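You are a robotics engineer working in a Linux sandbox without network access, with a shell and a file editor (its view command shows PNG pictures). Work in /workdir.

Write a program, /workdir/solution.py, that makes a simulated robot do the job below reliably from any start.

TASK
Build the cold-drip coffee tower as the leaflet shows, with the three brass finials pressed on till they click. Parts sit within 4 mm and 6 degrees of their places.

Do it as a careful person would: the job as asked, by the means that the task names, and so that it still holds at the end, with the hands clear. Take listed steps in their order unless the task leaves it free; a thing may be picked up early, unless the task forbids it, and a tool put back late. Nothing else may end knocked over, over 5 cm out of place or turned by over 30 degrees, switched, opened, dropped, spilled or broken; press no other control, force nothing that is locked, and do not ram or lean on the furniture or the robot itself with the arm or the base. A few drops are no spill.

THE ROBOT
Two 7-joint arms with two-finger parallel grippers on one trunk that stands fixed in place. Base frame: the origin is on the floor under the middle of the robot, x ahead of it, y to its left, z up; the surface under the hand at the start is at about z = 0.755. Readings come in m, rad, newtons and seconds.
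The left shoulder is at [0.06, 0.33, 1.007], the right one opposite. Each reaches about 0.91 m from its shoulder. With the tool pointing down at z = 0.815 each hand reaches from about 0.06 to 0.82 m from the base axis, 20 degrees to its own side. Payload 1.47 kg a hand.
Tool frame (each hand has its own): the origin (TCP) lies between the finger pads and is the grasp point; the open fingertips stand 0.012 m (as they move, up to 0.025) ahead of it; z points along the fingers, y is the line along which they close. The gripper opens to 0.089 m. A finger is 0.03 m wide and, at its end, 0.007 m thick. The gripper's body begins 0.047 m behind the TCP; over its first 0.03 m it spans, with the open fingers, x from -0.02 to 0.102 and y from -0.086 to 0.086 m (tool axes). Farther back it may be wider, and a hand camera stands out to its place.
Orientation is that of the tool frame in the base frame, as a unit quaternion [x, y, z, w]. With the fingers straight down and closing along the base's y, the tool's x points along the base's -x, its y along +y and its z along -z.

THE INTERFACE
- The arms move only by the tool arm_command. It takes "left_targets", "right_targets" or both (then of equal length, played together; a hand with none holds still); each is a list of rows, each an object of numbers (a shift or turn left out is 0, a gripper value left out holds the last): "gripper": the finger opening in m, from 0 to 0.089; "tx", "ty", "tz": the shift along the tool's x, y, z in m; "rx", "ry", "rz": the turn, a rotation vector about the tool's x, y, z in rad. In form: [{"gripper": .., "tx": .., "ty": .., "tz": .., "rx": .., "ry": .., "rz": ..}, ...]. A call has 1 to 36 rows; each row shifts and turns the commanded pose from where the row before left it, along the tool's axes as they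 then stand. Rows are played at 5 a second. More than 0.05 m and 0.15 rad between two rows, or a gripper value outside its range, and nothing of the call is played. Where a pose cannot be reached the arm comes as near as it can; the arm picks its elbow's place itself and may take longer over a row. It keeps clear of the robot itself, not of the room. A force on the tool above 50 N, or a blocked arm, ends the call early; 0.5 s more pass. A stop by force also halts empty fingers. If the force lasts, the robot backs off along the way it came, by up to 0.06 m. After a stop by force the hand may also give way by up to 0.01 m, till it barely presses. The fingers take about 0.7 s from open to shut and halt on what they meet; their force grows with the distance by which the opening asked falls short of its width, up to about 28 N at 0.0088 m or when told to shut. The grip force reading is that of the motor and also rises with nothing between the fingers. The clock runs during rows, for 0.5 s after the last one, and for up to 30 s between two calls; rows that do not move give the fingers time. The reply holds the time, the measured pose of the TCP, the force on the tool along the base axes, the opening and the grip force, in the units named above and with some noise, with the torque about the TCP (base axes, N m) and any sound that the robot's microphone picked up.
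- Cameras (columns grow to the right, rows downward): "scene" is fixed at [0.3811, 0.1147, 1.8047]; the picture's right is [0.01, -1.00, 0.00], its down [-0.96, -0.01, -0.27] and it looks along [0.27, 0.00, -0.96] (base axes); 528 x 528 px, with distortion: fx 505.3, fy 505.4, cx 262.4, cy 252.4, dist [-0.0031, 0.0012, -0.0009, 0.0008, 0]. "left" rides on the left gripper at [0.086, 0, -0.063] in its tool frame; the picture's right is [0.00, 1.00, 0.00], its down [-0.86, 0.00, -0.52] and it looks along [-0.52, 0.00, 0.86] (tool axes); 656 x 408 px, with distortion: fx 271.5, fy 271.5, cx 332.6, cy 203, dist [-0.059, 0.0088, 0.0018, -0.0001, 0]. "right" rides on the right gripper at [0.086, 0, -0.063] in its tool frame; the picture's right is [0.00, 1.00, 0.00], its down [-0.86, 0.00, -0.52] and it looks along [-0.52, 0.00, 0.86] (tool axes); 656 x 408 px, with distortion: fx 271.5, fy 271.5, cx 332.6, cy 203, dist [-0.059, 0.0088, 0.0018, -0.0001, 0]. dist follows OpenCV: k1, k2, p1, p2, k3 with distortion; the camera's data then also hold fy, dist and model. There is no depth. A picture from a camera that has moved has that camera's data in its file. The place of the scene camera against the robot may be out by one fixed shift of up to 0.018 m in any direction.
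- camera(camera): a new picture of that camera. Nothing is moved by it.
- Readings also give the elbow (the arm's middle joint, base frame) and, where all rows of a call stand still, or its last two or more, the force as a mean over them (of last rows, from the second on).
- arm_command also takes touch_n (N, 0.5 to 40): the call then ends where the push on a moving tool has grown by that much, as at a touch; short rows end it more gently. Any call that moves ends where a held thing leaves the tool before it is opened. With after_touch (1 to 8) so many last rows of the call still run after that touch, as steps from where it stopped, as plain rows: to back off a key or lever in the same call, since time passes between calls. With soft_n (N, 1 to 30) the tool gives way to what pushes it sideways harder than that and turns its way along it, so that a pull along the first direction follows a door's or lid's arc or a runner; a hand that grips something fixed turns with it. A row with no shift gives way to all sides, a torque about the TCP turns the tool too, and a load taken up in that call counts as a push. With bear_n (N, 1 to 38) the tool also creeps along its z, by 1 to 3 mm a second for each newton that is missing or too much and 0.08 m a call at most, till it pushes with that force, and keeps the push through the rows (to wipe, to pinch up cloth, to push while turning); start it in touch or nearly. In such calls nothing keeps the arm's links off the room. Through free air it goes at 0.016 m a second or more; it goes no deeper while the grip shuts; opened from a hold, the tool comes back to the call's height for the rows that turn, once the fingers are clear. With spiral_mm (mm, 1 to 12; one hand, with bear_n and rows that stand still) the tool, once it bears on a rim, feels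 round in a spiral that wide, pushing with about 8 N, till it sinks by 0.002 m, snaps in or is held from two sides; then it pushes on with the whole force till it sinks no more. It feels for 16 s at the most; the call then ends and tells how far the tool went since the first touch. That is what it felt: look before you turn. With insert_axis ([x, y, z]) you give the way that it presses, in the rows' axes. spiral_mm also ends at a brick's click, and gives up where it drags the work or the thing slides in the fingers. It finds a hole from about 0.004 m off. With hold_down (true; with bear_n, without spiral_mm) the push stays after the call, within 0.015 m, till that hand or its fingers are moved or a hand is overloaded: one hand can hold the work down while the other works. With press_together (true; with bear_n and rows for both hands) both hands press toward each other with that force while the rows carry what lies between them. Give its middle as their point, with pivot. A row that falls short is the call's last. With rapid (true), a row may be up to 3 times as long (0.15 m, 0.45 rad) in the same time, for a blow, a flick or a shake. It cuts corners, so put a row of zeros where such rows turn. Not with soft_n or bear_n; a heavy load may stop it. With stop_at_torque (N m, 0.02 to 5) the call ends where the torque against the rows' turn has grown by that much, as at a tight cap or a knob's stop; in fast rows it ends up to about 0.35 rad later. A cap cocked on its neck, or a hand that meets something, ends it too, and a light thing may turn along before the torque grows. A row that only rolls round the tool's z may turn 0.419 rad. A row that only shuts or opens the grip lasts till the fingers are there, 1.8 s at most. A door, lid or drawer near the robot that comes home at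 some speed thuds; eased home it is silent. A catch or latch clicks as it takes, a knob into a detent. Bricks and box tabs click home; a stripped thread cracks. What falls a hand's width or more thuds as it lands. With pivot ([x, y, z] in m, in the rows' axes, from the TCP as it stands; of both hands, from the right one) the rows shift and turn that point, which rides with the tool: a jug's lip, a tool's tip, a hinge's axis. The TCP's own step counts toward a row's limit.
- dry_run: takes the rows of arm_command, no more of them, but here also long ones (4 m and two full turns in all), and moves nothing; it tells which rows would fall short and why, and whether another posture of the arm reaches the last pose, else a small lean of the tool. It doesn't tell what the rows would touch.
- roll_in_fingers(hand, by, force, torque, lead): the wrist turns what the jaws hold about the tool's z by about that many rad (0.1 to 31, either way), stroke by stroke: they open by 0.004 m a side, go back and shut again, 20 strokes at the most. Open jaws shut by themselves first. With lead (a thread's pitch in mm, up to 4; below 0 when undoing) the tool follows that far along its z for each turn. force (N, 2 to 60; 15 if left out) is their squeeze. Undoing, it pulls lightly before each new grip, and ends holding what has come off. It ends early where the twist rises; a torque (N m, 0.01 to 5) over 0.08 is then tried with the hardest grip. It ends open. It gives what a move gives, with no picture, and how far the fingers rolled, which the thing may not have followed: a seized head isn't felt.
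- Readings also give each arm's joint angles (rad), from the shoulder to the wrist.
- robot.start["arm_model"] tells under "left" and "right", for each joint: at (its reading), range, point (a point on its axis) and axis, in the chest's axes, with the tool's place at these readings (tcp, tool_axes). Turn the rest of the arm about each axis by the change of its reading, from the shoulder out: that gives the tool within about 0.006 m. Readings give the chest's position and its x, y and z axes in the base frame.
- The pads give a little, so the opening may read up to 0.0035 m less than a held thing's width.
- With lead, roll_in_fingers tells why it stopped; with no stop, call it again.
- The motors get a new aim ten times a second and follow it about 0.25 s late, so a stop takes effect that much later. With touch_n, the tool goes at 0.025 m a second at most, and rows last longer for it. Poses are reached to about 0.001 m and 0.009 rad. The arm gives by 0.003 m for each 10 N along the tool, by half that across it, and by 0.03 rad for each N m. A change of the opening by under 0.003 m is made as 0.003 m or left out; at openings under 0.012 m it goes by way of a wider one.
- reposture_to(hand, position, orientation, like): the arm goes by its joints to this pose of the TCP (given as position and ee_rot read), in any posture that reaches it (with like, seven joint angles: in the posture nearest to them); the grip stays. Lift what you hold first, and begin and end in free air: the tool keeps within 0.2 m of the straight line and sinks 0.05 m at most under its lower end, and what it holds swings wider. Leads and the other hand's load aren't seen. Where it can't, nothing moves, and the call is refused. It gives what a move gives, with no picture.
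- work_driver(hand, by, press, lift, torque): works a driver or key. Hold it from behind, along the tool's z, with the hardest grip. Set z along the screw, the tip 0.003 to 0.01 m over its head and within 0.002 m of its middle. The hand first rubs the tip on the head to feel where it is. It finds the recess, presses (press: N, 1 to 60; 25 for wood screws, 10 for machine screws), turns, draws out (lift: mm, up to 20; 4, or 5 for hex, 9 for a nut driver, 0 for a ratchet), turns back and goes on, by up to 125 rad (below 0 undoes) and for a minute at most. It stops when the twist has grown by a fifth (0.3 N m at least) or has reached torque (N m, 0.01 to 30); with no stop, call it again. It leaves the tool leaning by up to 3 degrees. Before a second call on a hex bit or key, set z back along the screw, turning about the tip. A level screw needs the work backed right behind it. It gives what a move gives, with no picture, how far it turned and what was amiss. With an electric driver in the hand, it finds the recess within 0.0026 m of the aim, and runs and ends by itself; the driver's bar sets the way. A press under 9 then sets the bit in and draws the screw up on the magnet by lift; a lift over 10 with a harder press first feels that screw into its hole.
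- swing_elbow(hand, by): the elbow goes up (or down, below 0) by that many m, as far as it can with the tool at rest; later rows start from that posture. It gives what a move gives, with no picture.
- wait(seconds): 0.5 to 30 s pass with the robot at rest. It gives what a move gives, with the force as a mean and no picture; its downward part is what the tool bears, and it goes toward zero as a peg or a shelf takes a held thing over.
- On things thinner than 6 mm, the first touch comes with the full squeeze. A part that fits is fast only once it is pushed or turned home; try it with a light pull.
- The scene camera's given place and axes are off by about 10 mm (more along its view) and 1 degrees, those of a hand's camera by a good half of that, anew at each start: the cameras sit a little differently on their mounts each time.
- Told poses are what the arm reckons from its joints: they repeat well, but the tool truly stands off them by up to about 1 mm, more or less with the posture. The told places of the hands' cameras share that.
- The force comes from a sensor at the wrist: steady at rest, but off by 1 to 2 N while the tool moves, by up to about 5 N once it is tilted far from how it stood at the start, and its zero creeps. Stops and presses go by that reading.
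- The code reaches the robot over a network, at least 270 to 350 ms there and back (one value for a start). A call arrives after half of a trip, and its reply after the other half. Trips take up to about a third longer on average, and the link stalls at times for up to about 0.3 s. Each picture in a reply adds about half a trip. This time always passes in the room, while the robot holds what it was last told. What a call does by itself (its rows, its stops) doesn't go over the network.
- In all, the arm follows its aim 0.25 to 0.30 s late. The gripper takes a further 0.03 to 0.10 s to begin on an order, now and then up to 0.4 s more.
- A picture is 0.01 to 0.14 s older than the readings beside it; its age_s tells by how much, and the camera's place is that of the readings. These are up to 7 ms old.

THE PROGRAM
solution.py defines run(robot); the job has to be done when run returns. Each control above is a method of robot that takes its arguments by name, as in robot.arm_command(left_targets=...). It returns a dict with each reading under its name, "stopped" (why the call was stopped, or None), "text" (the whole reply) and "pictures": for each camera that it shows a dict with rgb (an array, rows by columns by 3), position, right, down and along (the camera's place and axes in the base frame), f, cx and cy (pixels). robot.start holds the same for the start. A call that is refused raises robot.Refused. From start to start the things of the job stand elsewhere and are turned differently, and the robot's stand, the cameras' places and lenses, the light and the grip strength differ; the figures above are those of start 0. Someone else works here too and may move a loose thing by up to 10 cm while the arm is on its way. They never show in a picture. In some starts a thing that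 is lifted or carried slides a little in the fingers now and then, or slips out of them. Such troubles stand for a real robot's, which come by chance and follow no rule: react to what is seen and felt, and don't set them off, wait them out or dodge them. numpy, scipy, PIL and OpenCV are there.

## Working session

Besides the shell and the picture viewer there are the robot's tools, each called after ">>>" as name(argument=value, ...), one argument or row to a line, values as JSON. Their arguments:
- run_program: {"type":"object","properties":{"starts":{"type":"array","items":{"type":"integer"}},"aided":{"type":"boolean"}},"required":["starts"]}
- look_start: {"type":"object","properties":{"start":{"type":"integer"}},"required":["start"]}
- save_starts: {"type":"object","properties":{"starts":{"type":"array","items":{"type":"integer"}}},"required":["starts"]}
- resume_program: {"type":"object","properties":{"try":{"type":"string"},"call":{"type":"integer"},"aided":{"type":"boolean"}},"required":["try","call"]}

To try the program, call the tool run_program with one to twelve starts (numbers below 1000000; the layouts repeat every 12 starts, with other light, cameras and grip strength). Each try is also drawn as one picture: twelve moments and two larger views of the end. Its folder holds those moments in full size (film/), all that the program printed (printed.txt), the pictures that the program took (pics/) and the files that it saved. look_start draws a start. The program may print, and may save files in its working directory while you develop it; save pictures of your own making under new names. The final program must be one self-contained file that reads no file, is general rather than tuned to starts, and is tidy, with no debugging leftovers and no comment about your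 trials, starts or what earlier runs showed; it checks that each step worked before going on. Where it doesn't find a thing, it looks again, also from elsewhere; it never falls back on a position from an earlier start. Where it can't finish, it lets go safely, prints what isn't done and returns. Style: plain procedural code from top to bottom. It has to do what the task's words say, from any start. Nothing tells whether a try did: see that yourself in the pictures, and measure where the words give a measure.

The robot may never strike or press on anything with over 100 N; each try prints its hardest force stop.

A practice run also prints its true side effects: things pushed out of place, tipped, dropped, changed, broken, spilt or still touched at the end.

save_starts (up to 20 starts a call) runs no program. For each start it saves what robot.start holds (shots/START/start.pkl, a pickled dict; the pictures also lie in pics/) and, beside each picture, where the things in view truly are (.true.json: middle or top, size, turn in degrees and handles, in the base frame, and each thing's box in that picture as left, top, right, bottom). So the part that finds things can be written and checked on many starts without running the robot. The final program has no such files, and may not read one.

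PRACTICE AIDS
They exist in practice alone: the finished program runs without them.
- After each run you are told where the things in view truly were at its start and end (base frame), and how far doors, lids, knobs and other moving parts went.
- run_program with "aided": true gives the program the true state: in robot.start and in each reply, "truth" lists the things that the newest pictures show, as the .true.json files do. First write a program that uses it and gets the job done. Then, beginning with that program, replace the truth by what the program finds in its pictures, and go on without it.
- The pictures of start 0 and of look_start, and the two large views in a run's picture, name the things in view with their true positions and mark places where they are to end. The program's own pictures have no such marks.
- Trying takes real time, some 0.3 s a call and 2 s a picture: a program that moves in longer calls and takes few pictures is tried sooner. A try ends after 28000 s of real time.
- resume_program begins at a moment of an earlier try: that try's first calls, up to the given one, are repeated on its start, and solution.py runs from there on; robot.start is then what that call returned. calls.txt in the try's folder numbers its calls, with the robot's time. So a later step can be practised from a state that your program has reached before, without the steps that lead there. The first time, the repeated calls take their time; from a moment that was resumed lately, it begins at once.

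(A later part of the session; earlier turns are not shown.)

>>> run_program(
  starts=[204,205,206,207,208,209,210,211,212,213,214,215],
)

```text
start 204: the program ran to its end; ended at 2375 s after 970 calls; force stops 0; side effects: none; picture: runs/010_start204/film.png
truly, at the start (base frame, m): tower base middle [0.677, 0.092, 0.775], turned -93.0 degrees; dark post middle [0.684, 0.523, 0.822], turned -89.0 degrees; pale post middle [0.735, 0.472, 0.818], turned -89.0 degrees; dark post middle [0.687, 0.418, 0.822], turned -89.0 degrees; pale post middle [0.737, 0.374, 0.818], turned -89.0 degrees; dark post middle [0.689, 0.328, 0.822], turned -89.0 degrees; pale post middle [0.739, 0.284, 0.818], turned -89.0 degrees; tower bracket middle [0.584, 0.466, 0.765], turned -89.0 degrees; tower bracket middle [0.611, 0.349, 0.765], turned -29.0 degrees; amber carafe middle [0.713, -0.115, 0.801], turned -92.0 degrees; coffee chamber middle [0.71, -0.205, 0.794], turned -92.0 degrees; ceramic filter middle [0.578, -0.116, 0.793], turned -92.0 degrees; drip nozzle middle [0.779, -0.202, 0.775], turned -89.0 degrees; water reservoir middle [0.708, -0.295, 0.803], turned -92.0 degrees; reservoir lid middle [0.573, -0.296, 0.773], turned -92.0 degrees; brass finial middle [0.634, -0.158, 0.773], turned -92.0 degrees
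truly, at the end (base frame, m): tower base middle [0.677, 0.092, 0.775], turned -93.0 degrees; dark post middle [0.641, 0.038, 0.841], turned -115.0 degrees; pale post middle [0.641, 0.038, 0.947], turned -145.0 degrees; dark post middle [0.648, 0.15, 0.841], turned -136.0 degrees; pale post middle [0.648, 0.15, 0.947], turned -105.0 degrees; pale post middle [0.741, 0.088, 0.947], turned -144.0 degrees; tower bracket middle [0.668, 0.078, 0.986], turned 146.0 degrees; tower bracket middle [0.67, 0.106, 0.884], turned 26.0 degrees; amber carafe middle [0.677, 0.093, 0.82], turned -47.0 degrees; coffee chamber middle [0.677, 0.092, 0.911], turned 3.0 degrees; ceramic filter middle [0.677, 0.092, 0.926], turned -48.0 degrees; drip nozzle middle [0.779, -0.202, 0.775], turned -89.0 degrees; water reservoir middle [0.708, -0.295, 0.803], turned -92.0 degrees; reservoir lid middle [0.573, -0.296, 0.773], turned -92.0 degrees; brass finial middle [0.627, -0.18, 0.77], turned -5.0 degrees; brass finial middle [0.648, 0.15, 1.004], turned 27.0 degrees
Not done: placing the finial, nozzle, reservoir, lid.

real 3867 s

start 205: the program ran to its end; ended at 734 s after 274 calls; force stops 0; side effects: none; picture: runs/010_start205/film.png
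truly, at the start (base frame, m): tower base middle [0.677, -0.034, 0.775], turned -97.0 degrees; dark post middle [0.679, 0.369, 0.822], turned -87.0 degrees; pale post middle [0.731, 0.319, 0.818], turned -87.0 degrees; dark post middle [0.685, 0.264, 0.822], turned -87.0 degrees; pale post middle [0.736, 0.222, 0.818], turned -87.0 degrees; dark post middle [0.69, 0.174, 0.822], turned -87.0 degrees; pale post middle [0.742, 0.132, 0.818], turned -87.0 degrees; tower bracket middle [0.58, 0.309, 0.765], turned -87.0 degrees; tower bracket middle [0.611, 0.192, 0.765], turned -27.0 degrees; amber carafe middle [0.71, -0.25, 0.801], turned -90.0 degrees; coffee chamber middle [0.71, -0.34, 0.794], turned -90.0 degrees; ceramic filter middle [0.575, -0.255, 0.793], turned -90.0 degrees; drip nozzle middle [0.657, -0.498, 0.775], turned -119.0 degrees; water reservoir middle [0.71, -0.43, 0.803], turned -90.0 degrees; reservoir lid middle [0.575, -0.435, 0.773], turned -90.0 degrees; brass finial middle [0.632, -0.295, 0.773], turned -90.0 degrees
truly, at the end (base frame, m): tower base middle [0.677, -0.034, 0.775], turned -97.0 degrees; dark post middle [0.638, -0.086, 0.841], turned -143.0 degrees; pale post middle [0.638, -0.086, 0.947], turned -83.0 degrees; dark post middle [0.652, 0.025, 0.841], turned -114.0 degrees; pale post middle [0.652, 0.025, 0.947], turned -124.0 degrees; dark post middle [0.741, -0.042, 0.841], turned -136.0 degrees; pale post middle [0.741, -0.042, 0.947], turned -157.0 degrees; tower bracket middle [0.693, -0.036, 0.986], turned -97.0 degrees; tower bracket middle [0.671, -0.019, 0.884], turned 23.0 degrees; amber carafe middle [0.677, -0.035, 0.82], turned -114.0 degrees; coffee chamber middle [0.677, -0.034, 0.911], turned -24.0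 degrees; ceramic filter middle [0.678, -0.034, 0.926], turned -94.0 degrees; drip nozzle middle [0.677, -0.034, 0.989], turned -134.0 degrees; water reservoir middle [0.677, -0.034, 1.039], turned -105.0 degrees; reservoir lid middle [0.678, -0.034, 1.088], turned 5.0 degrees; brass finial middle [0.741, -0.042, 1.004], turned -137.0 degrees
The tower is built and its three finials have clicked.

real 1893 s

start 206: the program ran to its end; ended at 735 s after 274 calls; force stops 0; side effects: none; picture: runs/010_start206/film.png
truly, at the start (base frame, m): tower base middle [0.606, 0.007, 0.775], turned -91.0 degrees; dark post middle [0.641, 0.439, 0.822], turned -93.0 degrees; pale post middle [0.687, 0.384, 0.818], turned -93.0 degrees; dark post middle [0.635, 0.334, 0.822], turned -93.0 degrees; pale post middle [0.681, 0.287, 0.818], turned -93.0 degrees; dark post middle [0.629, 0.244, 0.822], turned -93.0 degrees; pale post middle [0.676, 0.197, 0.818], turned -93.0 degrees; tower bracket middle [0.536, 0.391, 0.765], turned -93.0 degrees; tower bracket middle [0.553, 0.272, 0.765], turned -33.0 degrees; amber carafe middle [0.66, -0.2, 0.801], turned -90.0 degrees; coffee chamber middle [0.66, -0.29, 0.794], turned -90.0 degrees; ceramic filter middle [0.525, -0.205, 0.793], turned -90.0 degrees; drip nozzle middle [0.432, -0.247, 0.775], turned 96.0 degrees; water reservoir middle [0.66, -0.38, 0.803], turned -90.0 degrees; reservoir lid middle [0.525, -0.385, 0.773], turned -90.0 degrees; brass finial middle [0.582, -0.245, 0.773], turned -90.0 degrees
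truly, at the end (base frame, m): tower base middle [0.606, 0.007, 0.775], turned -91.0 degrees; dark post middle [0.573, -0.048, 0.841], turned -120.0 degrees; pale post middle [0.573, -0.048, 0.947], turned -130.0 degrees; pale post middle [0.575, 0.064, 0.947], turned -120.0 degrees; dark post middle [0.671, 0.006, 0.841], turned -131.0 degrees; pale post middle [0.671, 0.006, 0.947], turned -61.0 degrees; tower bracket middle [0.623, 0.007, 0.986], turned -91.0 degrees; tower bracket middle [0.599, 0.021, 0.884], turned 28.0 degrees; amber carafe middle [0.606, 0.007, 0.82], turned -108.0 degrees; coffee chamber middle [0.607, 0.007, 0.911], turned -18.0 degrees; ceramic filter middle [0.607, 0.007, 0.926], turned 11.0 degrees; drip nozzle middle [0.607, 0.007, 0.989], turned -173.0 degrees; water reservoir middle [0.607, 0.007, 1.039], turned -9.0 degrees; reservoir lid middle [0.608, 0.007, 1.088], turned 11.0 degrees; brass finial middle [0.671, 0.006, 1.004], turned -132.0 degrees; brass finial middle [0.573, -0.048, 1.004], turned -101.0 degrees
The tower is built and its three finials have clicked.

real 1867 s

start 207: the program ran to its end; ended at 823 s after 295 calls; force stops 0; side effects: none; picture: runs/010_start207/film.png
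truly, at the start (base frame, m): tower base middle [0.611, -0.031, 0.775], turned -86.0 degrees; dark post middle [0.642, 0.373, 0.822], turned -96.0 degrees; pale post middle [0.685, 0.315, 0.818], turned -96.0 degrees; dark post middle [0.631, 0.268, 0.822], turned -96.0 degrees; pale post middle [0.675, 0.218, 0.818], turned -96.0 degrees; dark post middle [0.621, 0.179, 0.822], turned -96.0 degrees; pale post middle [0.665, 0.129, 0.818], turned -96.0 degrees; tower bracket middle [0.535, 0.33, 0.765], turned -96.0 degrees; tower bracket middle [0.546, 0.21, 0.765], turned -36.0 degrees; amber carafe middle [0.66, -0.25, 0.801], turned -90.0 degrees; coffee chamber middle [0.66, -0.34, 0.794], turned -90.0 degrees; ceramic filter middle [0.525, -0.255, 0.793], turned -90.0 degrees; drip nozzle middle [0.48, -0.302, 0.778], turned -70.0 degrees; water reservoir middle [0.66, -0.43, 0.803], turned -90.0 degrees; reservoir lid middle [0.525, -0.435, 0.773], turned -90.0 degrees; brass finial middle [0.582, -0.295, 0.773], turned -90.0 degrees
truly, at the end (base frame, m): tower base middle [0.611, -0.031, 0.775], turned -86.0 degrees; dark post middle [0.575, 0.023, 0.841], turned -117.0 degrees; pale post middle [0.575, 0.023, 0.947], turned -127.0 degrees; dark post middle [0.583, -0.088, 0.841], turned 178.0 degrees; pale post middle [0.583, -0.089, 0.947], turned -88.0 degrees; dark post middle [0.675, -0.026, 0.841], turned -146.0 degrees; pale post middle [0.676, -0.026, 0.947], turned -156.0 degrees; tower bracket middle [0.627, -0.03, 0.986], turned -86.0 degrees; tower bracket middle [0.602, -0.017, 0.884], turned 34.0 degrees; amber carafe middle [0.611, -0.03, 0.82], turned -109.0 degrees; coffee chamber middle [0.611, -0.031, 0.911], turned -18.0 degrees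; ceramic filter middle [0.611, -0.031, 0.926], turned -41.0 degrees; drip nozzle middle [0.611, -0.031, 0.989], turned -76.0 degrees; water reservoir middle [0.611, -0.031, 1.039], turned -102.0 degrees; reservoir lid middle [0.612, -0.03, 1.088], turned -94.0 degrees; brass finial middle [0.676, -0.026, 1.004], turned -134.0 degrees
The tower is built and its three finials have clicked.

real 1989 s

start 208: the program ran to its end; ended at 872 s after 311 calls; force stops 0; side effects: none; picture: runs/010_start208/film.png
truly, at the start (base frame, m): tower base middle [0.625, 0.049, 0.775], turned -86.0 degrees; dark post middle [0.646, 0.465, 0.822], turned -93.0 degrees; pale post middle [0.692, 0.41, 0.818], turned -93.0 degrees; dark post middle [0.641, 0.36, 0.822], turned -93.0 degrees; pale post middle [0.688, 0.313, 0.818], turned -93.0 degrees; dark post middle [0.636, 0.27, 0.822], turned -93.0 degrees; pale post middle [0.683, 0.223, 0.818], turned -93.0 degrees; tower bracket middle [0.542, 0.416, 0.765], turned -93.0 degrees; tower bracket middle [0.56, 0.297, 0.765], turned -33.0 degrees; amber carafe middle [0.66, -0.15, 0.801], turned -90.0 degrees; coffee chamber middle [0.66, -0.24, 0.794], turned -90.0 degrees; ceramic filter middle [0.525, -0.155, 0.793], turned -90.0 degrees; drip nozzle middle [0.752, -0.282, 0.775], turned -50.0 degrees; water reservoir middle [0.66, -0.33, 0.803], turned -90.0 degrees; reservoir lid middle [0.525, -0.335, 0.773], turned -90.0 degrees; brass finial middle [0.582, -0.195, 0.773], turned -90.0 degrees
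truly, at the end (base frame, m): tower base middle [0.625, 0.049, 0.775], turned -86.0 degrees; dark post middle [0.588, 0.102, 0.841], turned -136.0 degrees; pale post middle [0.588, 0.103, 0.947], turned -126.0 degrees; dark post middle [0.597, -0.008, 0.841], turned 165.0 degrees; pale post middle [0.596, -0.008, 0.947], turned -125.0 degrees; dark post middle [0.689, 0.054, 0.841], turned -127.0 degrees; pale post middle [0.689, 0.054, 0.947], turned -146.0 degrees; tower bracket middle [0.641, 0.051, 0.986], turned -86.0 degrees; tower bracket middle [0.615, 0.063, 0.884], turned 34.0 degrees; amber carafe middle [0.624, 0.049, 0.82], turned -106.0 degrees; coffee chamber middle [0.625, 0.049, 0.911], turned -16.0 degrees; ceramic filter middle [0.624, 0.05, 0.926], turned -66.0 degrees; drip nozzle middle [0.625, 0.049, 0.989], turned -56.0 degrees; water reservoir middle [0.625, 0.05, 1.039], turned -6.0 degrees; reservoir lid middle [0.626, 0.05, 1.088], turned 4.0 degrees; brass finial middle [0.689, 0.054, 1.004], turned -129.0 degrees
The tower is built and its three finials have clicked.

real 2097 s

start 209: the program ran to its end; ended at 989 s after 317 calls; force stops 0; side effects: none; picture: runs/010_start209/film.png
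truly, at the start (base frame, m): tower base middle [0.605, -0.023, 0.775], turned -95.0 degrees; dark post middle [0.64, 0.414, 0.822], turned -94.0 degrees; pale post middle [0.686, 0.359, 0.818], turned -94.0 degrees; dark post middle [0.634, 0.309, 0.822], turned -94.0 degrees; pale post middle [0.68, 0.261, 0.818], turned -94.0 degrees; dark post middle [0.628, 0.22, 0.822], turned -94.0 degrees; pale post middle [0.674, 0.172, 0.818], turned -94.0 degrees; tower bracket middle [0.536, 0.367, 0.765], turned -94.0 degrees; tower bracket middle [0.552, 0.247, 0.765], turned -34.0 degrees; amber carafe middle [0.66, -0.2, 0.801], turned -90.0 degrees; coffee chamber middle [0.66, -0.29, 0.794], turned -90.0 degrees; ceramic filter middle [0.525, -0.205, 0.793], turned -90.0 degrees; drip nozzle middle [0.433, -0.358, 0.775], turned 149.0 degrees; water reservoir middle [0.66, -0.38, 0.803], turned -90.0 degrees; reservoir lid middle [0.525, -0.385, 0.773], turned -90.0 degrees; brass finial middle [0.582, -0.245, 0.773], turned -90.0 degrees
truly, at the end (base frame, m): tower base middle [0.605, -0.023, 0.775], turned -95.0 degrees; dark post middle [0.568, -0.075, 0.841], turned -122.0 degrees; dark post middle [0.577, 0.036, 0.841], turned -133.0 degrees; dark post middle [0.669, -0.028, 0.841], turned -154.0 degrees; pale post middle [0.543, 0.239, 0.771], turned 78.0 degrees; tower bracket middle [0.536, 0.367, 0.765], turned -94.0 degrees; amber carafe middle [0.605, -0.023, 0.82], turned -120.0 degrees; drip nozzle middle [0.433, -0.358, 0.775], turned 149.0 degrees; water reservoir middle [0.66, -0.38, 0.803], turned -90.0 degrees; reservoir lid middle [0.525, -0.385, 0.773], turned -90.0 degrees; brass finial middle [0.582, -0.245, 0.773], turned -90.0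 degrees; brass finial middle [0.582, -0.295, 0.773], turned -90.0 degrees; brass finial middle [0.582, -0.345, 0.773], turned -90.0 degrees; cream serving tray middle [0.585, 0.297, 0.764], turned -94.0 degrees; cream serving tray middle [0.59, -0.295, 0.771], turned -90.0 degrees
Not done: placing the pale post, bracket, finial, nozzle, reservoir, lid.

real 2182 s

start 210: the program ran to its end; ended at 1082 s after 394 calls; force stops 0; side effects: none; picture: runs/010_start210/film.png
truly, at the start (base frame, m): tower base middle [0.65, 0.102, 0.775], turned -100.0 degrees; dark post middle [0.673, 0.522, 0.822], turned -85.0 degrees; pale post middle [0.727, 0.475, 0.818], turned -85.0 degrees; dark post middle [0.683, 0.418, 0.822], turned -85.0 degrees; pale post middle [0.736, 0.377, 0.818], turned -85.0 degrees; dark post middle [0.691, 0.328, 0.822], turned -85.0 degrees; pale post middle [0.744, 0.288, 0.818], turned -85.0 degrees; tower bracket middle [0.577, 0.459, 0.765], turned -85.0 degrees; tower bracket middle [0.611, 0.344, 0.765], turned -25.0 degrees; amber carafe middle [0.717, -0.119, 0.801], turned -94.0 degrees; coffee chamber middle [0.71, -0.209, 0.794], turned -94.0 degrees; ceramic filter middle [0.582, -0.114, 0.793], turned -94.0 degrees; drip nozzle middle [0.534, -0.368, 0.775], turned -81.0 degrees; water reservoir middle [0.704, -0.298, 0.803], turned -94.0 degrees; reservoir lid middle [0.569, -0.293, 0.773], turned -94.0 degrees; brass finial middle [0.636, -0.158, 0.773], turned -94.0 degrees
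truly, at the end (base frame, m): tower base middle [0.65, 0.102, 0.775], turned -100.0 degrees; dark post middle [0.608, 0.053, 0.841], turned -121.0 degrees; pale post middle [0.608, 0.052, 0.947], turned -122.0 degrees; dark post middle [0.628, 0.162, 0.841], turned -142.0 degrees; pale post middle [0.628, 0.162, 0.947], turned -101.0 degrees; dark post middle [0.713, 0.09, 0.841], turned -135.0 degrees; pale post middle [0.714, 0.09, 0.947], turned -135.0 degrees; tower bracket middle [0.666, 0.099, 0.986], turned -100.0 degrees; tower bracket middle [0.644, 0.117, 0.884], turned 20.0 degrees; amber carafe middle [0.65, 0.102, 0.82], turned -108.0 degrees; coffee chamber middle [0.649, 0.102, 0.911], turned -33.0 degrees; ceramic filter middle [0.649, 0.102, 0.926], turned 2.0 degrees; drip nozzle middle [0.65, 0.101, 0.989], turned 17.0 degrees; water reservoir middle [0.65, 0.102, 1.039], turned -105.0 degrees; reservoir lid middle [0.65, 0.102, 1.088], turned -87.0 degrees; brass finial middle [0.714, 0.09, 1.004], turned -132.0 degrees
The tower is built and its three finials have clicked.

real 2413 s

start 211: the program ran to its end; ended at 716 s after 274 calls; force stops 0; side effects: none; picture: runs/010_start211/film.png
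truly, at the start (base frame, m): tower base middle [0.589, -0.027, 0.775], turned -82.0 degrees; dark post middle [0.634, 0.373, 0.822], turned -90.0 degrees; pale post middle [0.684, 0.321, 0.818], turned -90.0 degrees; dark post middle [0.635, 0.268, 0.822], turned -90.0 degrees; pale post middle [0.685, 0.223, 0.818], turned -90.0 degrees; dark post middle [0.636, 0.178, 0.822], turned -90.0 degrees; pale post middle [0.685, 0.133, 0.818], turned -90.0 degrees; tower bracket middle [0.533, 0.318, 0.765], turned -90.0 degrees; tower bracket middle [0.558, 0.2, 0.765], turned -30.0 degrees; amber carafe middle [0.67, -0.254, 0.801], turned -91.0 degrees; coffee chamber middle [0.669, -0.344, 0.794], turned -91.0 degrees; ceramic filter middle [0.535, -0.257, 0.793], turned -91.0 degrees; drip nozzle middle [0.417, -0.395, 0.775], turned -124.0 degrees; water reservoir middle [0.667, -0.434, 0.803], turned -91.0 degrees; reservoir lid middle [0.532, -0.437, 0.773], turned -91.0 degrees; brass finial middle [0.591, -0.298, 0.773], turned -91.0 degrees
truly, at the end (base frame, m): tower base middle [0.589, -0.027, 0.775], turned -82.0 degrees; dark post middle [0.549, 0.023, 0.841], turned -122.0 degrees; pale post middle [0.549, 0.024, 0.947], turned -121.0 degrees; dark post middle [0.565, -0.087, 0.841], turned -179.0 degrees; pale post middle [0.565, -0.087, 0.947], turned -117.0 degrees; dark post middle [0.652, -0.018, 0.841], turned -99.0 degrees; pale post middle [0.653, -0.018, 0.947], turned -130.0 degrees; tower bracket middle [0.605, -0.025, 0.986], turned -82.0 degrees; tower bracket middle [0.579, -0.014, 0.884], turned 38.0 degrees; amber carafe middle [0.589, -0.027, 0.82], turned -111.0 degrees; coffee chamber middle [0.589, -0.027, 0.911], turned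 -21.0 degrees; ceramic filter middle [0.589, -0.028, 0.926], turned 29.0 degrees; drip nozzle middle [0.589, -0.027, 0.989], turned -158.0 degrees; water reservoir middle [0.59, -0.027, 1.039], turned -36.0 degrees; reservoir lid middle [0.59, -0.027, 1.088], turned -111.0 degrees; brass finial middle [0.653, -0.018, 1.004], turned -133.0 degrees
The tower is built and its three finials have clicked.

real 1878 s

start 212: the program ran to its end; ended at 753 s after 278 calls; force stops 0; side effects: none; picture: runs/010_start212/film.png
truly, at the start (base frame, m): tower base middle [0.576, 0.093, 0.775], turned -90.0 degrees; dark post middle [0.645, 0.515, 0.822], turned -97.0 degrees; pale post middle [0.686, 0.457, 0.818], turned -97.0 degrees; dark post middle [0.631, 0.411, 0.822], turned -97.0 degrees; pale post middle [0.674, 0.36, 0.818], turned -97.0 degrees; dark post middle [0.619, 0.321, 0.822], turned -97.0 degrees; pale post middle [0.662, 0.27, 0.818], turned -97.0 degrees; tower bracket middle [0.537, 0.474, 0.765], turned -97.0 degrees; tower bracket middle [0.545, 0.354, 0.765], turned -37.0 degrees; amber carafe middle [0.66, -0.1, 0.801], turned -90.0 degrees; coffee chamber middle [0.66, -0.19, 0.794], turned -90.0 degrees; ceramic filter middle [0.525, -0.105, 0.793], turned -90.0 degrees; drip nozzle middle [0.451, -0.282, 0.775], turned 38.0 degrees; water reservoir middle [0.66, -0.28, 0.803], turned -90.0 degrees; reservoir lid middle [0.525, -0.285, 0.773], turned -90.0 degrees; brass finial middle [0.582, -0.145, 0.773], turned -90.0 degrees
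truly, at the end (base frame, m): tower base middle [0.576, 0.094, 0.775], turned -90.0 degrees; dark post middle [0.543, 0.039, 0.841], turned -135.0 degrees; pale post middle [0.544, 0.039, 0.947], turned -138.0 degrees; dark post middle [0.544, 0.15, 0.841], turned -138.0 degrees; pale post middle [0.544, 0.15, 0.947], turned -117.0 degrees; pale post middle [0.641, 0.094, 0.947], turned -110.0 degrees; tower bracket middle [0.593, 0.094, 0.986], turned -90.0 degrees; tower bracket middle [0.568, 0.08, 0.884], turned 150.0 degrees; amber carafe middle [0.575, 0.064, 0.813], turned -128.0 degrees; coffee chamber middle [0.576, 0.095, 0.911], turned -10.0 degrees; ceramic filter middle [0.577, 0.095, 0.926], turned -171.0 degrees; drip nozzle middle [0.577, 0.094, 0.989], turned 7.0 degrees; water reservoir middle [0.577, 0.094, 1.039], turned -1.0 degrees; reservoir lid middle [0.577, 0.094, 1.088], turned -1.0 degrees; brass finial middle [0.641, 0.094, 1.004], turned -134.0 degrees; brass finial middle [0.544, 0.039, 1.004], turned -41.0 degrees
The tower is built and its three finials have clicked.

real 1976 s

start 213: the program ran to its end; ended at 769 s after 286 calls; force stops 0; side effects: none; picture: runs/010_start213/film.png
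truly, at the start (base frame, m): tower base middle [0.611, 0.088, 0.775], turned -88.0 degrees; dark post middle [0.638, 0.515, 0.822], turned -90.0 degrees; pale post middle [0.687, 0.463, 0.818], turned -90.0 degrees; dark post middle [0.638, 0.41, 0.822], turned -90.0 degrees; pale post middle [0.687, 0.365, 0.818], turned -90.0 degrees; dark post middle [0.638, 0.32, 0.822], turned -90.0 degrees; pale post middle [0.687, 0.275, 0.818], turned -90.0 degrees; tower bracket middle [0.536, 0.461, 0.765], turned -90.0 degrees; tower bracket middle [0.56, 0.343, 0.765], turned -30.0 degrees; amber carafe middle [0.66, -0.1, 0.801], turned -90.0 degrees; coffee chamber middle [0.66, -0.19, 0.794], turned -90.0 degrees; ceramic filter middle [0.525, -0.105, 0.793], turned -90.0 degrees; drip nozzle middle [0.433, -0.262, 0.775], turned 18.0 degrees; water reservoir middle [0.66, -0.28, 0.803], turned -90.0 degrees; reservoir lid middle [0.525, -0.285, 0.773], turned -90.0 degrees; brass finial middle [0.582, -0.145, 0.773], turned -90.0 degrees
truly, at the end (base frame, m): tower base middle [0.611, 0.088, 0.775], turned -88.0 degrees; dark post middle [0.576, 0.143, 0.841], turned -149.0 degrees; pale post middle [0.576, 0.143, 0.947], turned -120.0 degrees; dark post middle [0.581, 0.031, 0.841], turned -110.0 degrees; pale post middle [0.581, 0.031, 0.947], turned -120.0 degrees; dark post middle [0.675, 0.091, 0.841], turned -92.0 degrees; pale post middle [0.675, 0.091, 0.947], turned -101.0 degrees; tower bracket middle [0.627, 0.09, 0.986], turned -88.0 degrees; tower bracket middle [0.602, 0.102, 0.884], turned 32.0 degrees; amber carafe middle [0.611, 0.088, 0.82], turned -103.0 degrees; coffee chamber middle [0.611, 0.089, 0.911], turned -10.0 degrees; ceramic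 filter middle [0.612, 0.09, 0.926], turned -103.0 degrees; drip nozzle middle [0.611, 0.089, 0.989], turned 106.0 degrees; reservoir lid middle [0.61, 0.089, 1.088], turned -2.0 degrees; brass finial middle [0.675, 0.091, 1.004], turned -145.0 degrees; brass finial middle [0.576, 0.143, 1.004], turned -120.0 degrees
The tower is built and its three finials have clicked.

real 1930 s

start 214: the program ran to its end; ended at 937 s after 353 calls; force stops 0; side effects: none; picture: runs/010_start214/film.png
truly, at the start (base frame, m): tower base middle [0.667, 0.132, 0.775], turned -87.0 degrees; dark post middle [0.679, 0.571, 0.822], turned -88.0 degrees; pale post middle [0.731, 0.521, 0.818], turned -88.0 degrees; dark post middle [0.684, 0.466, 0.822], turned -88.0 degrees; pale post middle [0.735, 0.423, 0.818], turned -88.0 degrees; dark post middle [0.688, 0.376, 0.822], turned -88.0 degrees; pale post middle [0.738, 0.333, 0.818], turned -88.0 degrees; tower bracket middle [0.58, 0.513, 0.765], turned -88.0 degrees; tower bracket middle [0.609, 0.396, 0.765], turned -28.0 degrees; amber carafe middle [0.719, -0.063, 0.801], turned -91.0 degrees; coffee chamber middle [0.717, -0.153, 0.794], turned -91.0 degrees; ceramic filter middle [0.584, -0.066, 0.793], turned -91.0 degrees; drip nozzle middle [0.499, -0.127, 0.775], turned -155.0 degrees; water reservoir middle [0.716, -0.243, 0.803], turned -91.0 degrees; reservoir lid middle [0.58, -0.246, 0.773], turned -91.0 degrees; brass finial middle [0.64, -0.107, 0.773], turned -91.0 degrees
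truly, at the end (base frame, m): tower base middle [0.667, 0.133, 0.775], turned -87.0 degrees; dark post middle [0.633, 0.187, 0.841], turned -141.0 degrees; pale post middle [0.633, 0.187, 0.947], turned -132.0 degrees; dark post middle [0.638, 0.075, 0.841], turned -102.0 degrees; pale post middle [0.638, 0.076, 0.947], turned -126.0 degrees; tower bracket middle [0.684, 0.134, 0.986], turned -87.0 degrees; tower bracket middle [0.66, 0.118, 0.884], turned 153.0 degrees; amber carafe middle [0.668, 0.133, 0.82], turned -34.0 degrees; coffee chamber middle [0.667, 0.133, 0.911], turned -24.0 degrees; ceramic filter middle [0.666, 0.132, 0.926], turned -126.0 degrees; drip nozzle middle [0.668, 0.134, 0.989], turned 104.0 degrees; water reservoir middle [0.668, 0.133, 1.039], turned -14.0 degrees; reservoir lid middle [0.667, 0.133, 1.088], turned -4.0 degrees; brass finial middle [0.732, 0.136, 1.004], turned -136.0 degrees; brass finial middle [0.638, 0.076, 1.004], turned -126.0 degrees; brass finial middle [0.633, 0.187, 1.004], turned -9.0 degrees
The tower is built and its three finials have clicked.

real 2804 s

start 215: the program ran to its end; ended at 749 s after 275 calls; force stops 0; side effects: none; picture: runs/010_start215/film.png
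truly, at the start (base frame, m): tower base middle [0.603, 0.109, 0.775], turned -93.0 degrees; dark post middle [0.623, 0.519, 0.822], turned -86.0 degrees; pale post middle [0.676, 0.471, 0.818], turned -86.0 degrees; dark post middle [0.631, 0.414, 0.822], turned -86.0 degrees; pale post middle [0.683, 0.373, 0.818], turned -86.0 degrees; dark post middle [0.638, 0.324, 0.822], turned -86.0 degrees; pale post middle [0.69, 0.283, 0.818], turned -86.0 degrees; tower bracket middle [0.526, 0.457, 0.765], turned -86.0 degrees; tower bracket middle [0.559, 0.341, 0.765], turned -26.0 degrees; amber carafe middle [0.66, -0.1, 0.801], turned -90.0 degrees; coffee chamber middle [0.66, -0.19, 0.794], turned -90.0 degrees; ceramic filter middle [0.525, -0.105, 0.793], turned -90.0 degrees; drip nozzle middle [0.638, -0.351, 0.775], turned 52.0 degrees; water reservoir middle [0.66, -0.28, 0.803], turned -90.0 degrees; reservoir lid middle [0.525, -0.285, 0.773], turned -90.0 degrees; brass finial middle [0.582, -0.145, 0.773], turned -90.0 degrees
truly, at the end (base frame, m): tower base middle [0.603, 0.109, 0.775], turned -93.0 degrees; dark post middle [0.567, 0.055, 0.841], turned -114.0 degrees; pale post middle [0.567, 0.055, 0.947], turned -124.0 degrees; dark post middle [0.574, 0.166, 0.841], turned -133.0 degrees; pale post middle [0.574, 0.166, 0.947], turned -103.0 degrees; dark post middle [0.667, 0.105, 0.841], turned -106.0 degrees; pale post middle [0.668, 0.105, 0.947], turned -106.0 degrees; tower bracket middle [0.62, 0.107, 0.986], turned -94.0 degrees; tower bracket middle [0.596, 0.123, 0.884], turned 26.0 degrees; amber carafe middle [0.602, 0.108, 0.82], turned -101.0 degrees; coffee chamber middle [0.603, 0.108, 0.911], turned -11.0 degrees;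 ceramic filter middle [0.602, 0.109, 0.926], turned -51.0 degrees; drip nozzle middle [0.603, 0.108, 0.989], turned 37.0 degrees; water reservoir middle [0.603, 0.108, 1.039], turned -2.0 degrees; reservoir lid middle [0.603, 0.109, 1.088], turned -1.0 degrees; brass finial middle [0.668, 0.105, 1.004], turned -144.0 degrees
The tower is built and its three finials have clicked.

real 1988 s
```

```bash
cd /workdir; for s in 204 205 206 207 208 209 210 211 212 213 214 215; do echo "--- $s"; grep -v '^$' runs/010_start$s/brief.txt | cut -c1-190 | head -42; done
```

```text
--- 204
 124.3 survey True pics 20 lacking [] real 1184 s
 403.6 !! pale post#8 not there, a 0.23 
 422.2 recognise 1 8 s []
 470.2 recognise 1 24 s [('pale post', [739.0, 284.0, 818.0], 0, 0.59)]
 503.9 !! pale post#8 not there, a 0.22 
 519.4 recognise 1 2 s []
 572.6 recognise 1 28 s [('pale post', [740.0, 284.0, 818.0], 0, np.float64(0.57))]
 760.1 !! finial#12 thud stopped in row 8 (right hand): the held thing left the tool; the commanded pose 
 760.1   lower finial#12 False tries 0 foot-seat [ -94.1 -214.9  -21.2]
 774.7 recognise 1 6 s []
 821.7 recognise 1 8 s []
 872.3 recognise 1 12 s [('finial', [628.0, -177.0, 769.0], 78, 0.39)]
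 969.0 !! finial#13 not there, a 0.32 
 984.7 recognise 1 2 s [('finial', [632.0, -208.0, 773.0], 0, 0.62)]
1055.7 == finial#14 right open 39.0 pick [ 629. -166.  786.] [ 84. -12.] place [ 630.   46. 1018.] [-38.  66.] seat cost 1.6 1.0 s
1069.9 !! finial#14 not there, a 0.00 
1085.4 recognise 1 2 s []
1131.4 recognise 1 8 s []
1181.6 recognise 1 11 s [('finial', [628.0, -177.0, 770.0], 90, 0.47)]
1181.6 == finial#14 right open 39.0 pick [ 629. -166.  789.] [ 86. -12.] place [ 645.   19. 1014.] [102.  78.] seat cost 2.5 0.6 s
1202.3 !! finial#14 not there, a 0.00 
1217.8 recognise 1 2 s []
1264.0 recognise 1 8 s []
1314.2 recognise 1 10 s [('finial', [628.0, -176.0, 770.0], 90, 0.46)]
1314.2 == finial#14 right open 39.0 pick [ 629. -166.  789.] [ 85. -12.] place [ 645.   20. 1015.] [102.  78.] seat cost 2.5 0.6 s
1334.7 !! finial#14 not there, a 0.00 
1350.3 recognise 1 2 s []
1396.3 recognise 1 8 s []
1446.7 recognise 1 11 s [('finial', [628.0, -176.0, 770.0], 90, 0.47)]
1446.7 == finial#14 right open 39.0 pick [ 629. -166.  789.] [ 86. -12.] place [ 645.   19. 1014.] [102.  78.] seat cost 2.5 0.6 s
1467.1 !! finial#14 not there, a 0.00 
1482.7 recognise 1 2 s []
1528.7 recognise 1 8 s []
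1578.3 recognise 1 10 s [('finial', [628.0, -176.0, 770.0], 90, 0.47)]
1578.3 == finial#14 right open 39.0 pick [ 629. -166.  789.] [ 85. -12.] place [ 645.   19. 1014.] [102.  78.] seat cost 2.5 0.5 s
1597.9 !! finial#14 not there, a 0.00 
1613.4 recognise 1 2 s []
1659.2 recognise 1 9 s []
1710.2 recognise 1 12 s [('finial', [628.0, -177.0, 770.0], 90, 0.46)]
1710.2 == finial#14 right open 39.0 pick [ 629. -166.  789.] [ 86. -12.] place [ 645.   20. 1015.] [102.  78.] seat cost 2.5 0.6 s
1731.8 !! finial#14 not there, a 0.00 
1747.4 recognise 1 3 s []
--- 205
  50.0 survey True pics 10 lacking [] real 694 s
--- 206
  49.3 survey True pics 10 lacking [] real 679 s
--- 207
  52.9 survey True pics 10 lacking [] real 728 s
 270.6   grip chamber#6 a 0.69 slid [  0.1  -0.1 -21.6] 
 647.8 == nozzle#15 right open 46.4 pick [ 497. -279.  800.] [ 54. -24.] place [ 608.  -38. 1025.] [69. 41.] seat cost 0.8 1.5 s
 747.1 !! lid#17 None stopped in row 5 (right hand): the held thing left the tool; the commanded pose 
 747.1   lower lid#17 False tries 0 foot-seat [ -86.3 -404.2 -155.8]
 761.9 recognise 1 39 s [('lid', [525.0, -433.0, 774.0], 0, 0.73)]
--- 208
 124.9 survey True pics 20 lacking [] real 835 s
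 145.6 !! carafe#1 not there, a 0.03 
 160.6 recognise 1 88 s [('carafe', [635.0, -132.0, 802.0], 0, 0.69)]
--- 209
  50.1 survey True pics 10 lacking [] real 695 s
 328.1 !! pale post#8 None stopped in row 5 (left hand): the held thing left the tool; the commanded pose i
 328.1   lower pale post#8 False tries 0 foot-seat [  4.4 176.1   1.1]
 342.6 recognise 1 59 s [('pale post', [659.0, 85.0, 767.0], 90, np.float64(0.68))]
 389.6 !! pale post#8 thud stopped in row 9 (left hand): the held thing left the tool; the commanded pose i
 389.6   lower pale post#8 False tries 0 foot-seat [  6.3 143.9   7.3]
 407.4 recognise 1 58 s [('pale post', [695.0, 165.0, 822.0], 22, np.float64(0.58))]
 407.4 == pale post#8 left open 42.0 pick [702. 162. 852.] [-18.   6.] place [666. -26. 978.] [-30.  28.] seat cost 0.1 23.2 s
 501.6 == pale post#10 left open 42.0 pick [698.  98. 781.] [-162.    0.] place [502. 247. 786.] [-12.   0.] SPOT 90 hold (22, -4, 16) skew -0 cost 9.6 104.5 s
 576.6 !! text left hand out of reach, approached as far as the arm can: row 6 (row 6: joint 4 at its end (1 is at the shoulder); short by 0.019 m and 0.07 rad)
 577.8 !! text left hand out of reach, approached as far as the arm can: row 1
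 588.0 recognise 1 26 s [('pale post', [544.0, 238.0, 771.0], 90, np.float64(0.65))]
 588.0 == pale post#10 left open 42.0 pick [569. 233. 790.] [-12. -24.] place [551. -86. 973.] [31. 66.] seat cost 1.0 2.1 s
 614.4 !! pale post#10 not there, a 0.00 
 636.9 recognise 1 17 s [('pale post', [543.0, 239.0, 770.0], 90, np.float64(0.54))]
 636.9 == pale post#10 left open 42.0 pick [568. 234. 789.] [-12. -24.] place [551. -86. 973.] [31. 66.] seat cost 1.0 0.5 s
 662.6 !! pale post#10 not there, a 0.01 
 677.2 recognise 1 18 s [('pale post', [543.0, 239.0, 771.0], 90, np.float64(0.55))]
 677.2 == pale post#10 left open 42.0 pick [569. 234. 790.] [-12. -24.] place [551. -86. 973.] [31. 66.] seat cost 1.0 0.5 s
 703.3 !! pale post#10 not there, a 0.00 
 717.9 recognise 1 35 s [('pale post', [543.0, 239.0, 771.0], 90, np.float64(0.54))]
 717.9 == pale post#10 left open 42.0 pick [569. 234. 790.] [-12. -24.] place [551. -86. 973.] [31. 66.] seat cost 1.0 0.5 s
 745.9 !! pale post#10 not there, a 0.00 
 760.5 recognise 1 28 s [('pale post', [543.0, 239.0, 771.0], 90, np.float64(0.56))]
 760.5 == pale post#10 left open 42.0 pick [569. 234. 790.] [-12. -24.] place [551. -86. 973.] [31. 66.] seat cost 1.0 0.9 s
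 788.4 !! pale post#10 not there, a 0.00 
 803.1 recognise 1 31 s [('pale post', [543.0, 239.0, 770.0], 90, np.float64(0.54))]
 803.1 == pale post#10 left open 42.0 pick [569. 234. 789.] [-12. -24.] place [551. -86. 973.] [31. 66.] seat cost 1.0 0.6 s
 830.6 !! pale post#10 not there, a 0.00 
 845.2 recognise 1 18 s [('pale post', [543.0, 239.0, 770.0], 90, np.float64(0.55))]
 845.2 == pale post#10 left open 42.0 pick [569. 234. 789.] [-12. -24.] place [551. -86. 973.] [31. 66.] seat cost 1.0 0.6 s
 871.0 !! pale post#10 not there, a 0.00 
 885.5 recognise 1 20 s [('pale post', [543.0, 239.0, 771.0], 90, np.float64(0.55))]
 885.5 == pale post#10 left open 42.0 pick [569. 233. 790.] [-12. -24.] place [551. -86. 973.] [31. 66.] seat cost 1.0 0.6 s
 912.0 !! pale post#10 not there, a 0.01 
 926.5 recognise 1 16 s [('pale post', [543.0, 239.0, 771.0], 90, np.float64(0.57))]
 926.5 == pale post#10 left open 42.0 pick [569. 234. 790.] [-12. -24.] place [551. -86. 973.] [31. 66.] seat cost 1.0 0.6 s
 951.6 !! pale post#10 not there, a 0.00 
 966.2 recognise 1 17 s [('pale post', [543.0, 239.0, 771.0], 90, np.float64(0.55))]
--- 210
  48.5 survey True pics 10 lacking [] real 711 s
 253.6 recognise 1 92 s [('chamber', [716.0, -163.0, 794.0], 0, 0.67)]
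 458.2 !! bracket#11 None stopped in row 5 (left hand): the held thing left the tool; the commanded pose i
 472.5 recognise 1 10 s [('bracket', [560.0, 458.0, 765.0], 0, 0.64)]
 685.2 !! finial#14 thud stopped in row 15 (right hand): the held thing left the tool; the commanded pose
 685.2   lower finial#14 False tries 0 foot-seat [  4.2 -28.4  34.1]
 708.5 recognise 1 5 s []
 755.0 recognise 1 14 s [('finial', [524.0, 34.0, 765.0], 89, 0.48)]
 755.0 == finial#14 left open 39.0 pick [528.  25. 784.] [-67. -12.] place [ 596.   37. 1014.] [53. 77.] seat cost 2.8 1.5 s
 922.6 !! lid#17 thud stopped in row 17 (right hand): the held thing left the tool; the commanded pose
 922.6   lower lid#17 False tries 0 foot-seat [ -40.6 -209.4   21.5]
 936.7 recognise 1 19 s [('lid', [624.0, -96.0, 774.0], 146, 0.74)]
 936.7 == lid#17 right open 77.0 pick [624. -97. 786.] [-117.  -24.] place [ 701. -141.  787.] [87. 72.] SPOT 50 hold (57, -20, 9) skew -0 cost 11.3 39.8 s
1021.0 recognise 1 18 s [('lid', [701.0, -143.0, 774.0], 0, 0.84)]
--- 211
  47.9 survey True pics 10 lacking [] real 708 s
--- 212
  50.0 survey True pics 10 lacking [] real 723 s
  96.4 !! carafe#1 None stopped in row 10 (right hand): the held thing left the tool; the commanded pose
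  96.4   lower carafe#1 False tries 0 foot-seat [-6.5  7.3 38.5]
--- 213
  50.0 survey True pics 10 lacking [] real 722 s
 428.6   grip bracket#11 a 0.46 slid [-0.1  0.2 -6.6] 
 581.1 !! finial#14 None stopped in row 5 (right hand): the held thing left the tool; the commanded pose 
 581.1   lower finial#14 False tries 0 foot-seat [   2.3 -331.   -76.8]
 595.5 recognise 1 5 s [('finial', [582.0, -191.0, 773.0], 0, 0.74)]
--- 214
 120.2 survey True pics 20 lacking [] real 1565 s
 649.7 !! finial#13 None stopped in row 4 (right hand): the arm was blocked; the commanded pose is now th
 688.7 !! finial#14 not there, a 0.28 
 702.8 recognise 1 3 s [('finial', [637.0, -206.0, 773.0], 0, 0.71)]
 764.6 == nozzle#15 left open 46.4 pick [ 470. -124.  784.] [-185.  -18.] place [ 674. -166.  806.] [-40.  29.] SPOT 66 hold (26.4, 27, 35) skew -0 cost 3.5 3.3 s
 818.8 recognise 1 5 s [('nozzle', [658.0, -133.0, 777.0], 43, 0.7)]
 818.8 == nozzle#15 right open 46.4 pick [ 672. -118.  806.] [47.  0.] place [ 664.  128. 1024.] [57. 43.] seat cost 0.3 0.4 s
--- 215
  51.2 survey True pics 10 lacking [] real 767 s
```

```bash
cd /workdir; awk '$1>587 && $1<616' runs/010_start209/log.txt | cut -c1-200; echo; awk '$1>1055 && $1<1072' runs/010_start204/log.txt | cut -c1-200; echo;  awk '$1>85 && $1<108' runs/010_start212/log.txt | cut -c1-200; echo; awk '$1>625 && $1<662' runs/010_start214/log.txt | cut -c1-260
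```

```text
 588.0     arm_com l 7 [535.3 312.4 929.3] [-10.5   9.8] F [ 0.2 -0.8  0.6] w 30.8 0.1 q [ 1.5 -0.3 -1.4  2.2 -0.4  0.8  0.1] sag [ -6. -82.  12.]   
 588.0   pic 60
 588.0 recognise 1 26 s [('pale post', [544.0, 238.0, 771.0], 90, np.float64(0.65))]
 588.0 == pale post#10 left open 42.0 pick [569. 233. 790.] [-12. -24.] place [551. -86. 973.] [31. 66.] seat cost 1.0 2.1 s
 606.6     arm_com l 8 [569.3 233.4 859.8] [-12. -24.] F [-0.2 -1.   0.4] w 41.7 0.1 q [ 2.7 -0.8 -2.2  1.4 -0.5  1.6  0.3] sag [ -26. -104.   36.]   
 608.0     swing_e l 0.036 [569.4 233.4 860. ] [-12. -24.] F [-0.6 -1.   0.3] w 41.7 0.0 q [ 2.9 -0.7 -2.5  1.4 -0.3  1.5  0.2] sag [-15. -68.  15.]   
 609.3     arm_com l 2 [569.3 233.3 859.8] [-12. -24.] F [-0.4 -0.9  0.3] w 41.7 0.0 q [ 2.9 -0.7 -2.5  1.4 -0.3  1.5  0.2] sag [-15. -68.  15.]   
 609.3   pic 61
 609.3   relocate True a 0.58 moved [-0.5  0.4 -0. ] 
 614.4     arm_com l 18 [569.2 233.3 790.1] [-12. -24.] F [-0.4 -1.2  0.2] w 41.7 0.0 q [ 2.8 -0.9 -2.4  1.5 -0.5  1.4  0.3] sag [ -20. -100.   31.]   
 614.4   pic 62
 614.4   relocate False a 0.00 moved [-2.3  0.1  0. ] 
 614.4 !! pale post#10 not there, a 0.00 

1055.7     arm_com l 5 [ 649.4  149.7 1069.1] [-17.2  11.8] F [-0.3  0.4  0. ] w 0.0 23.0 q [-0.1  0.4  0.5  1.4 -0.2  1.2  0.1] sag [-11. -29.   3.]   
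1055.7   press True calls 15
1055.7 == finial#14 right open 39.0 pick [ 629. -166.  786.] [ 84. -12.] place [ 630.   46. 1018.] [-38.  66.] seat cost 1.6 1.0 s
1060.5     arm_com l 14 [ 450.1  450.2 1049.9] [ 0.1 24.8] F [ 0.2  0.5 -0.2] w 0.0 22.4 q [-0.4 -0.6  0.   2.5  0.2  0.8 -0.5] sag [-3.  7.  0.]   
1064.6     arm_com r 16 [ 629.  -164.   858.5] [ 83.7 -11.5] F [-0.6 -0.3  1.1] w 38.7 0.1 q [ 0.2  0.6  0.2  1.5 -0.3  1.1 -0.9] sag [-8. 20.  2.]   
1064.6   pic 132
1064.6   relocate True a 0.45 moved [-0.2  1.6  0. ] 
1069.9     arm_com r 19 [ 629.3 -164.   786.7] [ 84.3 -12. ] F [-0.6 -0.7  3.2] w 38.7 0.4 q [ 0.2  0.7  0.2  1.6 -0.4  1.  -0.9] sag [-8. 22.  2.]   
1069.9   pic 133
1069.9   relocate False a 0.00 moved [-3.7 -2.9  0. ] 
1069.9 !! finial#14 not there, a 0.00 
1071.9     arm_com r 2 [ 629.3 -163.9  786.7] [ 84.3 -12. ] F [-0.3 -0.9  3.3] w 38.7 0.6 q [ 0.2  0.7  0.2  1.6 -0.4  1.  -0.9] sag [-8. 22.  2.]   

  89.3     arm_com r 18 [ 659.2 -100.9  810. ] [49.9 12. ] F [-0.6  0.2  0.4] w 76.0 0.1 q [-0.1  0.7  0.5  1.7 -0.3  0.7 -0.4] sag [-21.  62.  10.]   
  89.3   pic 11
  89.3   relocate True a 0.59 moved [-0.1 -0.2 -0. ] 
  91.6     arm_com r 2 [ 659.1 -100.7  810.1] [49.9 12. ] F [-1.2  0.8  0.2] w 55.1 24.1 q [-0.1  0.7  0.5  1.7 -0.3  0.7 -0.4] sag [-21.  62.  10.]   
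  93.5     arm_com r 5 [ 658.6 -101.   835.5] [49.9 12. ] F [ 0.1  0.3 -1.2] w 55.1 24.1 q [-0.1  0.7  0.5  1.7 -0.3  0.7 -0.4] sag [-21.  59.   9.]   
  96.4     arm_com r 12 [568.4 101.1 867.5] [40.1 12.2] F [-0.9  0.   0.3] w 45.2 0.1 q [ 0.4  0.7  0.4  1.5 -0.4  0.8  0.2] sag [-31.  36.   7.]  stopped in row 10 (right hand): the held thing left t
  96.4 !! carafe#1 None stopped in row 10 (right hand): the held thing left the tool; the commanded pose
  96.4   lower carafe#1 False tries 0 foot-seat [-6.5  7.3 38.5]
  97.9     arm_com r 2 [569.7 100.2 867.1] [40.4 11.7] F [-0.7  0.3  0.1] w 64.7 0.1 q [ 0.4  0.7  0.4  1.5 -0.4  0.8  0.2] sag [-32.  36.   6.]   
 100.6     arm_com r 9 [570.2  99.9 944. ] [40.4 11.9] F [-0.1  0.6  0.1] w 64.7 0.0 q [ 0.4  0.6  0.4  1.4 -0.3  1.   0.2] sag [-29.  32.   5.]   
 100.6   pic 12
 100.6   sits carafe#1 True ['a 0.27 off [ 0.9  1.9 -0. ] tilt 0.1'] 
 100.6 == dark post#2 left open 42.0 pick [619. 322. 854.] [0. 6.] place [641.  94. 873.] [-22.   6.] seat cost 0.0 2.3 s
 107.9     arm_com r 20 [ 450.9 -450.9 1051.4] [ 0.2 25. ] F [-0.3 -0.1  0. ] w 64.7 0.0 q [-0.2 -0.6 -0.1  2.5  0.1  0.8 -0.4] sag [ 7. 18.  0.]   

 628.0     arm_com r 12 [ 639.9   78.3 1046.8] [35.3 24. ] F [-0.6  0.4 -0.3] w 0.0 23.3 q [ 0.6  0.5  0.1  1.3 -0.   0.9  0. ] sag [-3.  4. -0.]  stopped in row 12 (right hand): the force on the tool changed by as much as was asked; the 
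 629.6     arm_com r 4 [ 640.1   78.  1046.7] [35.3 24.2] F [-0.6  0.6  2.8] w 0.0 21.9 q [ 0.6  0.5  0.1  1.3 -0.   0.9  0. ] sag [-3.  4.  0.]   
 631.2     arm_com r 4 [ 640.3   78.2 1046.6] [35.3 24.4] F [-0.8  0.2  5.6] w 0.0 21.5 q [ 0.6  0.5  0.1  1.3 -0.   0.9  0. ] sag [-3.  4.  0.]   
 632.9     arm_com r 4 [ 640.2   78.3 1046.6] [35.3 24.6] F [-0.8  0.1  8.1] w 0.0 21.8 q [ 0.6  0.5  0.1  1.3 -0.   0.9  0. ] sag [-2.  4.  0.]   
 634.5     arm_com r 4 [ 640.9   78.1 1046.4] [35.3 24.9] F [-0.9  0.  10.9] w 0.0 21.9 q [ 0.6  0.5  0.1  1.3 -0.   0.9  0. ] sag [-3.  4.  0.]   
 636.1     arm_com r 4 [ 641.    78.5 1046.4] [35.3 25.1] F [-0.9 -0.2 13.6] w 0.0 21.6 q [ 0.6  0.5  0.1  1.3 -0.   0.9  0. ] sag [-3.  4.  1.]   
 637.8     arm_com r 4 [ 641.2   78.4 1046.3] [35.3 25.3] F [-1.  -0.1 16.3] w 0.0 22.2 q [ 0.6  0.5  0.1  1.3 -0.   0.9  0. ] sag [-4.  3.  0.]   
 639.4     arm_com r 4 [ 641.7   78.  1046.1] [35.2 25.6] F [-1.2 -0.2 18.9] w 0.0 22.3 q [ 0.6  0.5  0.1  1.3 -0.   0.9  0. ] sag [-3.  4.  1.]   
 641.0     arm_com r 4 [ 641.8   78.3 1045.9] [35.2 25.7] F [-1.2 -0.1 21.2] w 0.0 22.1 q [ 0.6  0.5  0.1  1.3 -0.   0.9  0. ] sag [-3.  4.  1.]   
 642.7     arm_com r 4 [ 642.    78.6 1045.7] [35.2 26. ] F [-1.4 -0.4 23.4] w 0.0 21.6 q [ 0.6  0.5  0.1  1.3 -0.   0.9  0. ] sag [-4.  4.  1.]   
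 644.3     arm_com r 4 [ 642.1   78.6 1045.7] [35.3 26.1] F [-1.8 -0.7 25.5] w 0.0 21.7 q [ 0.6  0.5  0.1  1.3 -0.   0.9  0. ] sag [-4.  4.  1.]   
 646.0     arm_com r 4 [ 641.7   78.4 1045.6] [35.2 26.3] F [-1.6 -0.6 28.2] w 0.0 21.6 q [ 0.6  0.5  0.1  1.3 -0.   0.9  0. ] sag [-4.  4.  0.]   
 647.6     arm_com r 4 [ 641.7   78.3 1045.6] [35.3 26.7] F [-1.5 -0.7 30.9] w 0.0 22.7 q [ 0.6  0.5  0.1  1.3 -0.   0.9  0. ] sag [-4.  4.  2.]   
 649.7     arm_com r 4 [ 642.7   78.5 1046.7] [35.3 26.8] F [-1.   0.6  2.2] w 0.0 22.2 q [ 0.6  0.5  0.1  1.3 -0.   0.9  0. ] sag [-4.  4.  0.]  stopped in row 4 (right hand): the arm was blocked; the commanded pose is now the measured 
 649.7 !! finial#13 None stopped in row 4 (right hand): the arm was blocked; the commanded pose is now th
 651.1     arm_com r 3 [ 640.1   78.  1046.8] [35.2 24.1] F [-0.5  0.7  2.6] w 0.0 22.0 q [ 0.6  0.5  0.1  1.3 -0.   0.9  0. ] sag [-4.  4.  0.]   
 653.0     arm_com r 5 [ 640.1   77.6 1070.5] [35.1 24. ] F [-0.7  0.4 -0.7] w 0.0 22.6 q [ 0.6  0.5  0.1  1.2 -0.   1.   0. ] sag [-3.  4.  0.]   
 655.0     arm_com r 4 [ 639.9   77.6 1071.5] [35.1 24. ] F [-0.8  0.4 -0.4] w 0.0 23.0 q [ 0.6  0.5  0.1  1.2 -0.   1.   0. ] sag [-3.  4.  0.]   
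 655.0   pic 74
 655.0   tower True a 0.69 seat moved [0.1 0.  0. ] 
 658.9     arm_com r 12 [ 640.3   77.8 1046.7] [35.3 24. ] F [-0.5  0.3  0.4] w 0.0 21.6 q [ 0.6  0.5  0.1  1.3 -0.   0.9  0. ] sag [-3.  4. -0.]  stopped in row 11 (right hand): the force on the tool changed by as much as was asked; the 
 660.6     arm_com r 4 [ 640.4   77.9 1046.6] [35.3 24.1] F [-0.7  0.2  3.2] w 0.0 22.3 q [ 0.6  0.5  0.1  1.3 -0.   0.9  0. ] sag [-3.  5.  0.]   
```

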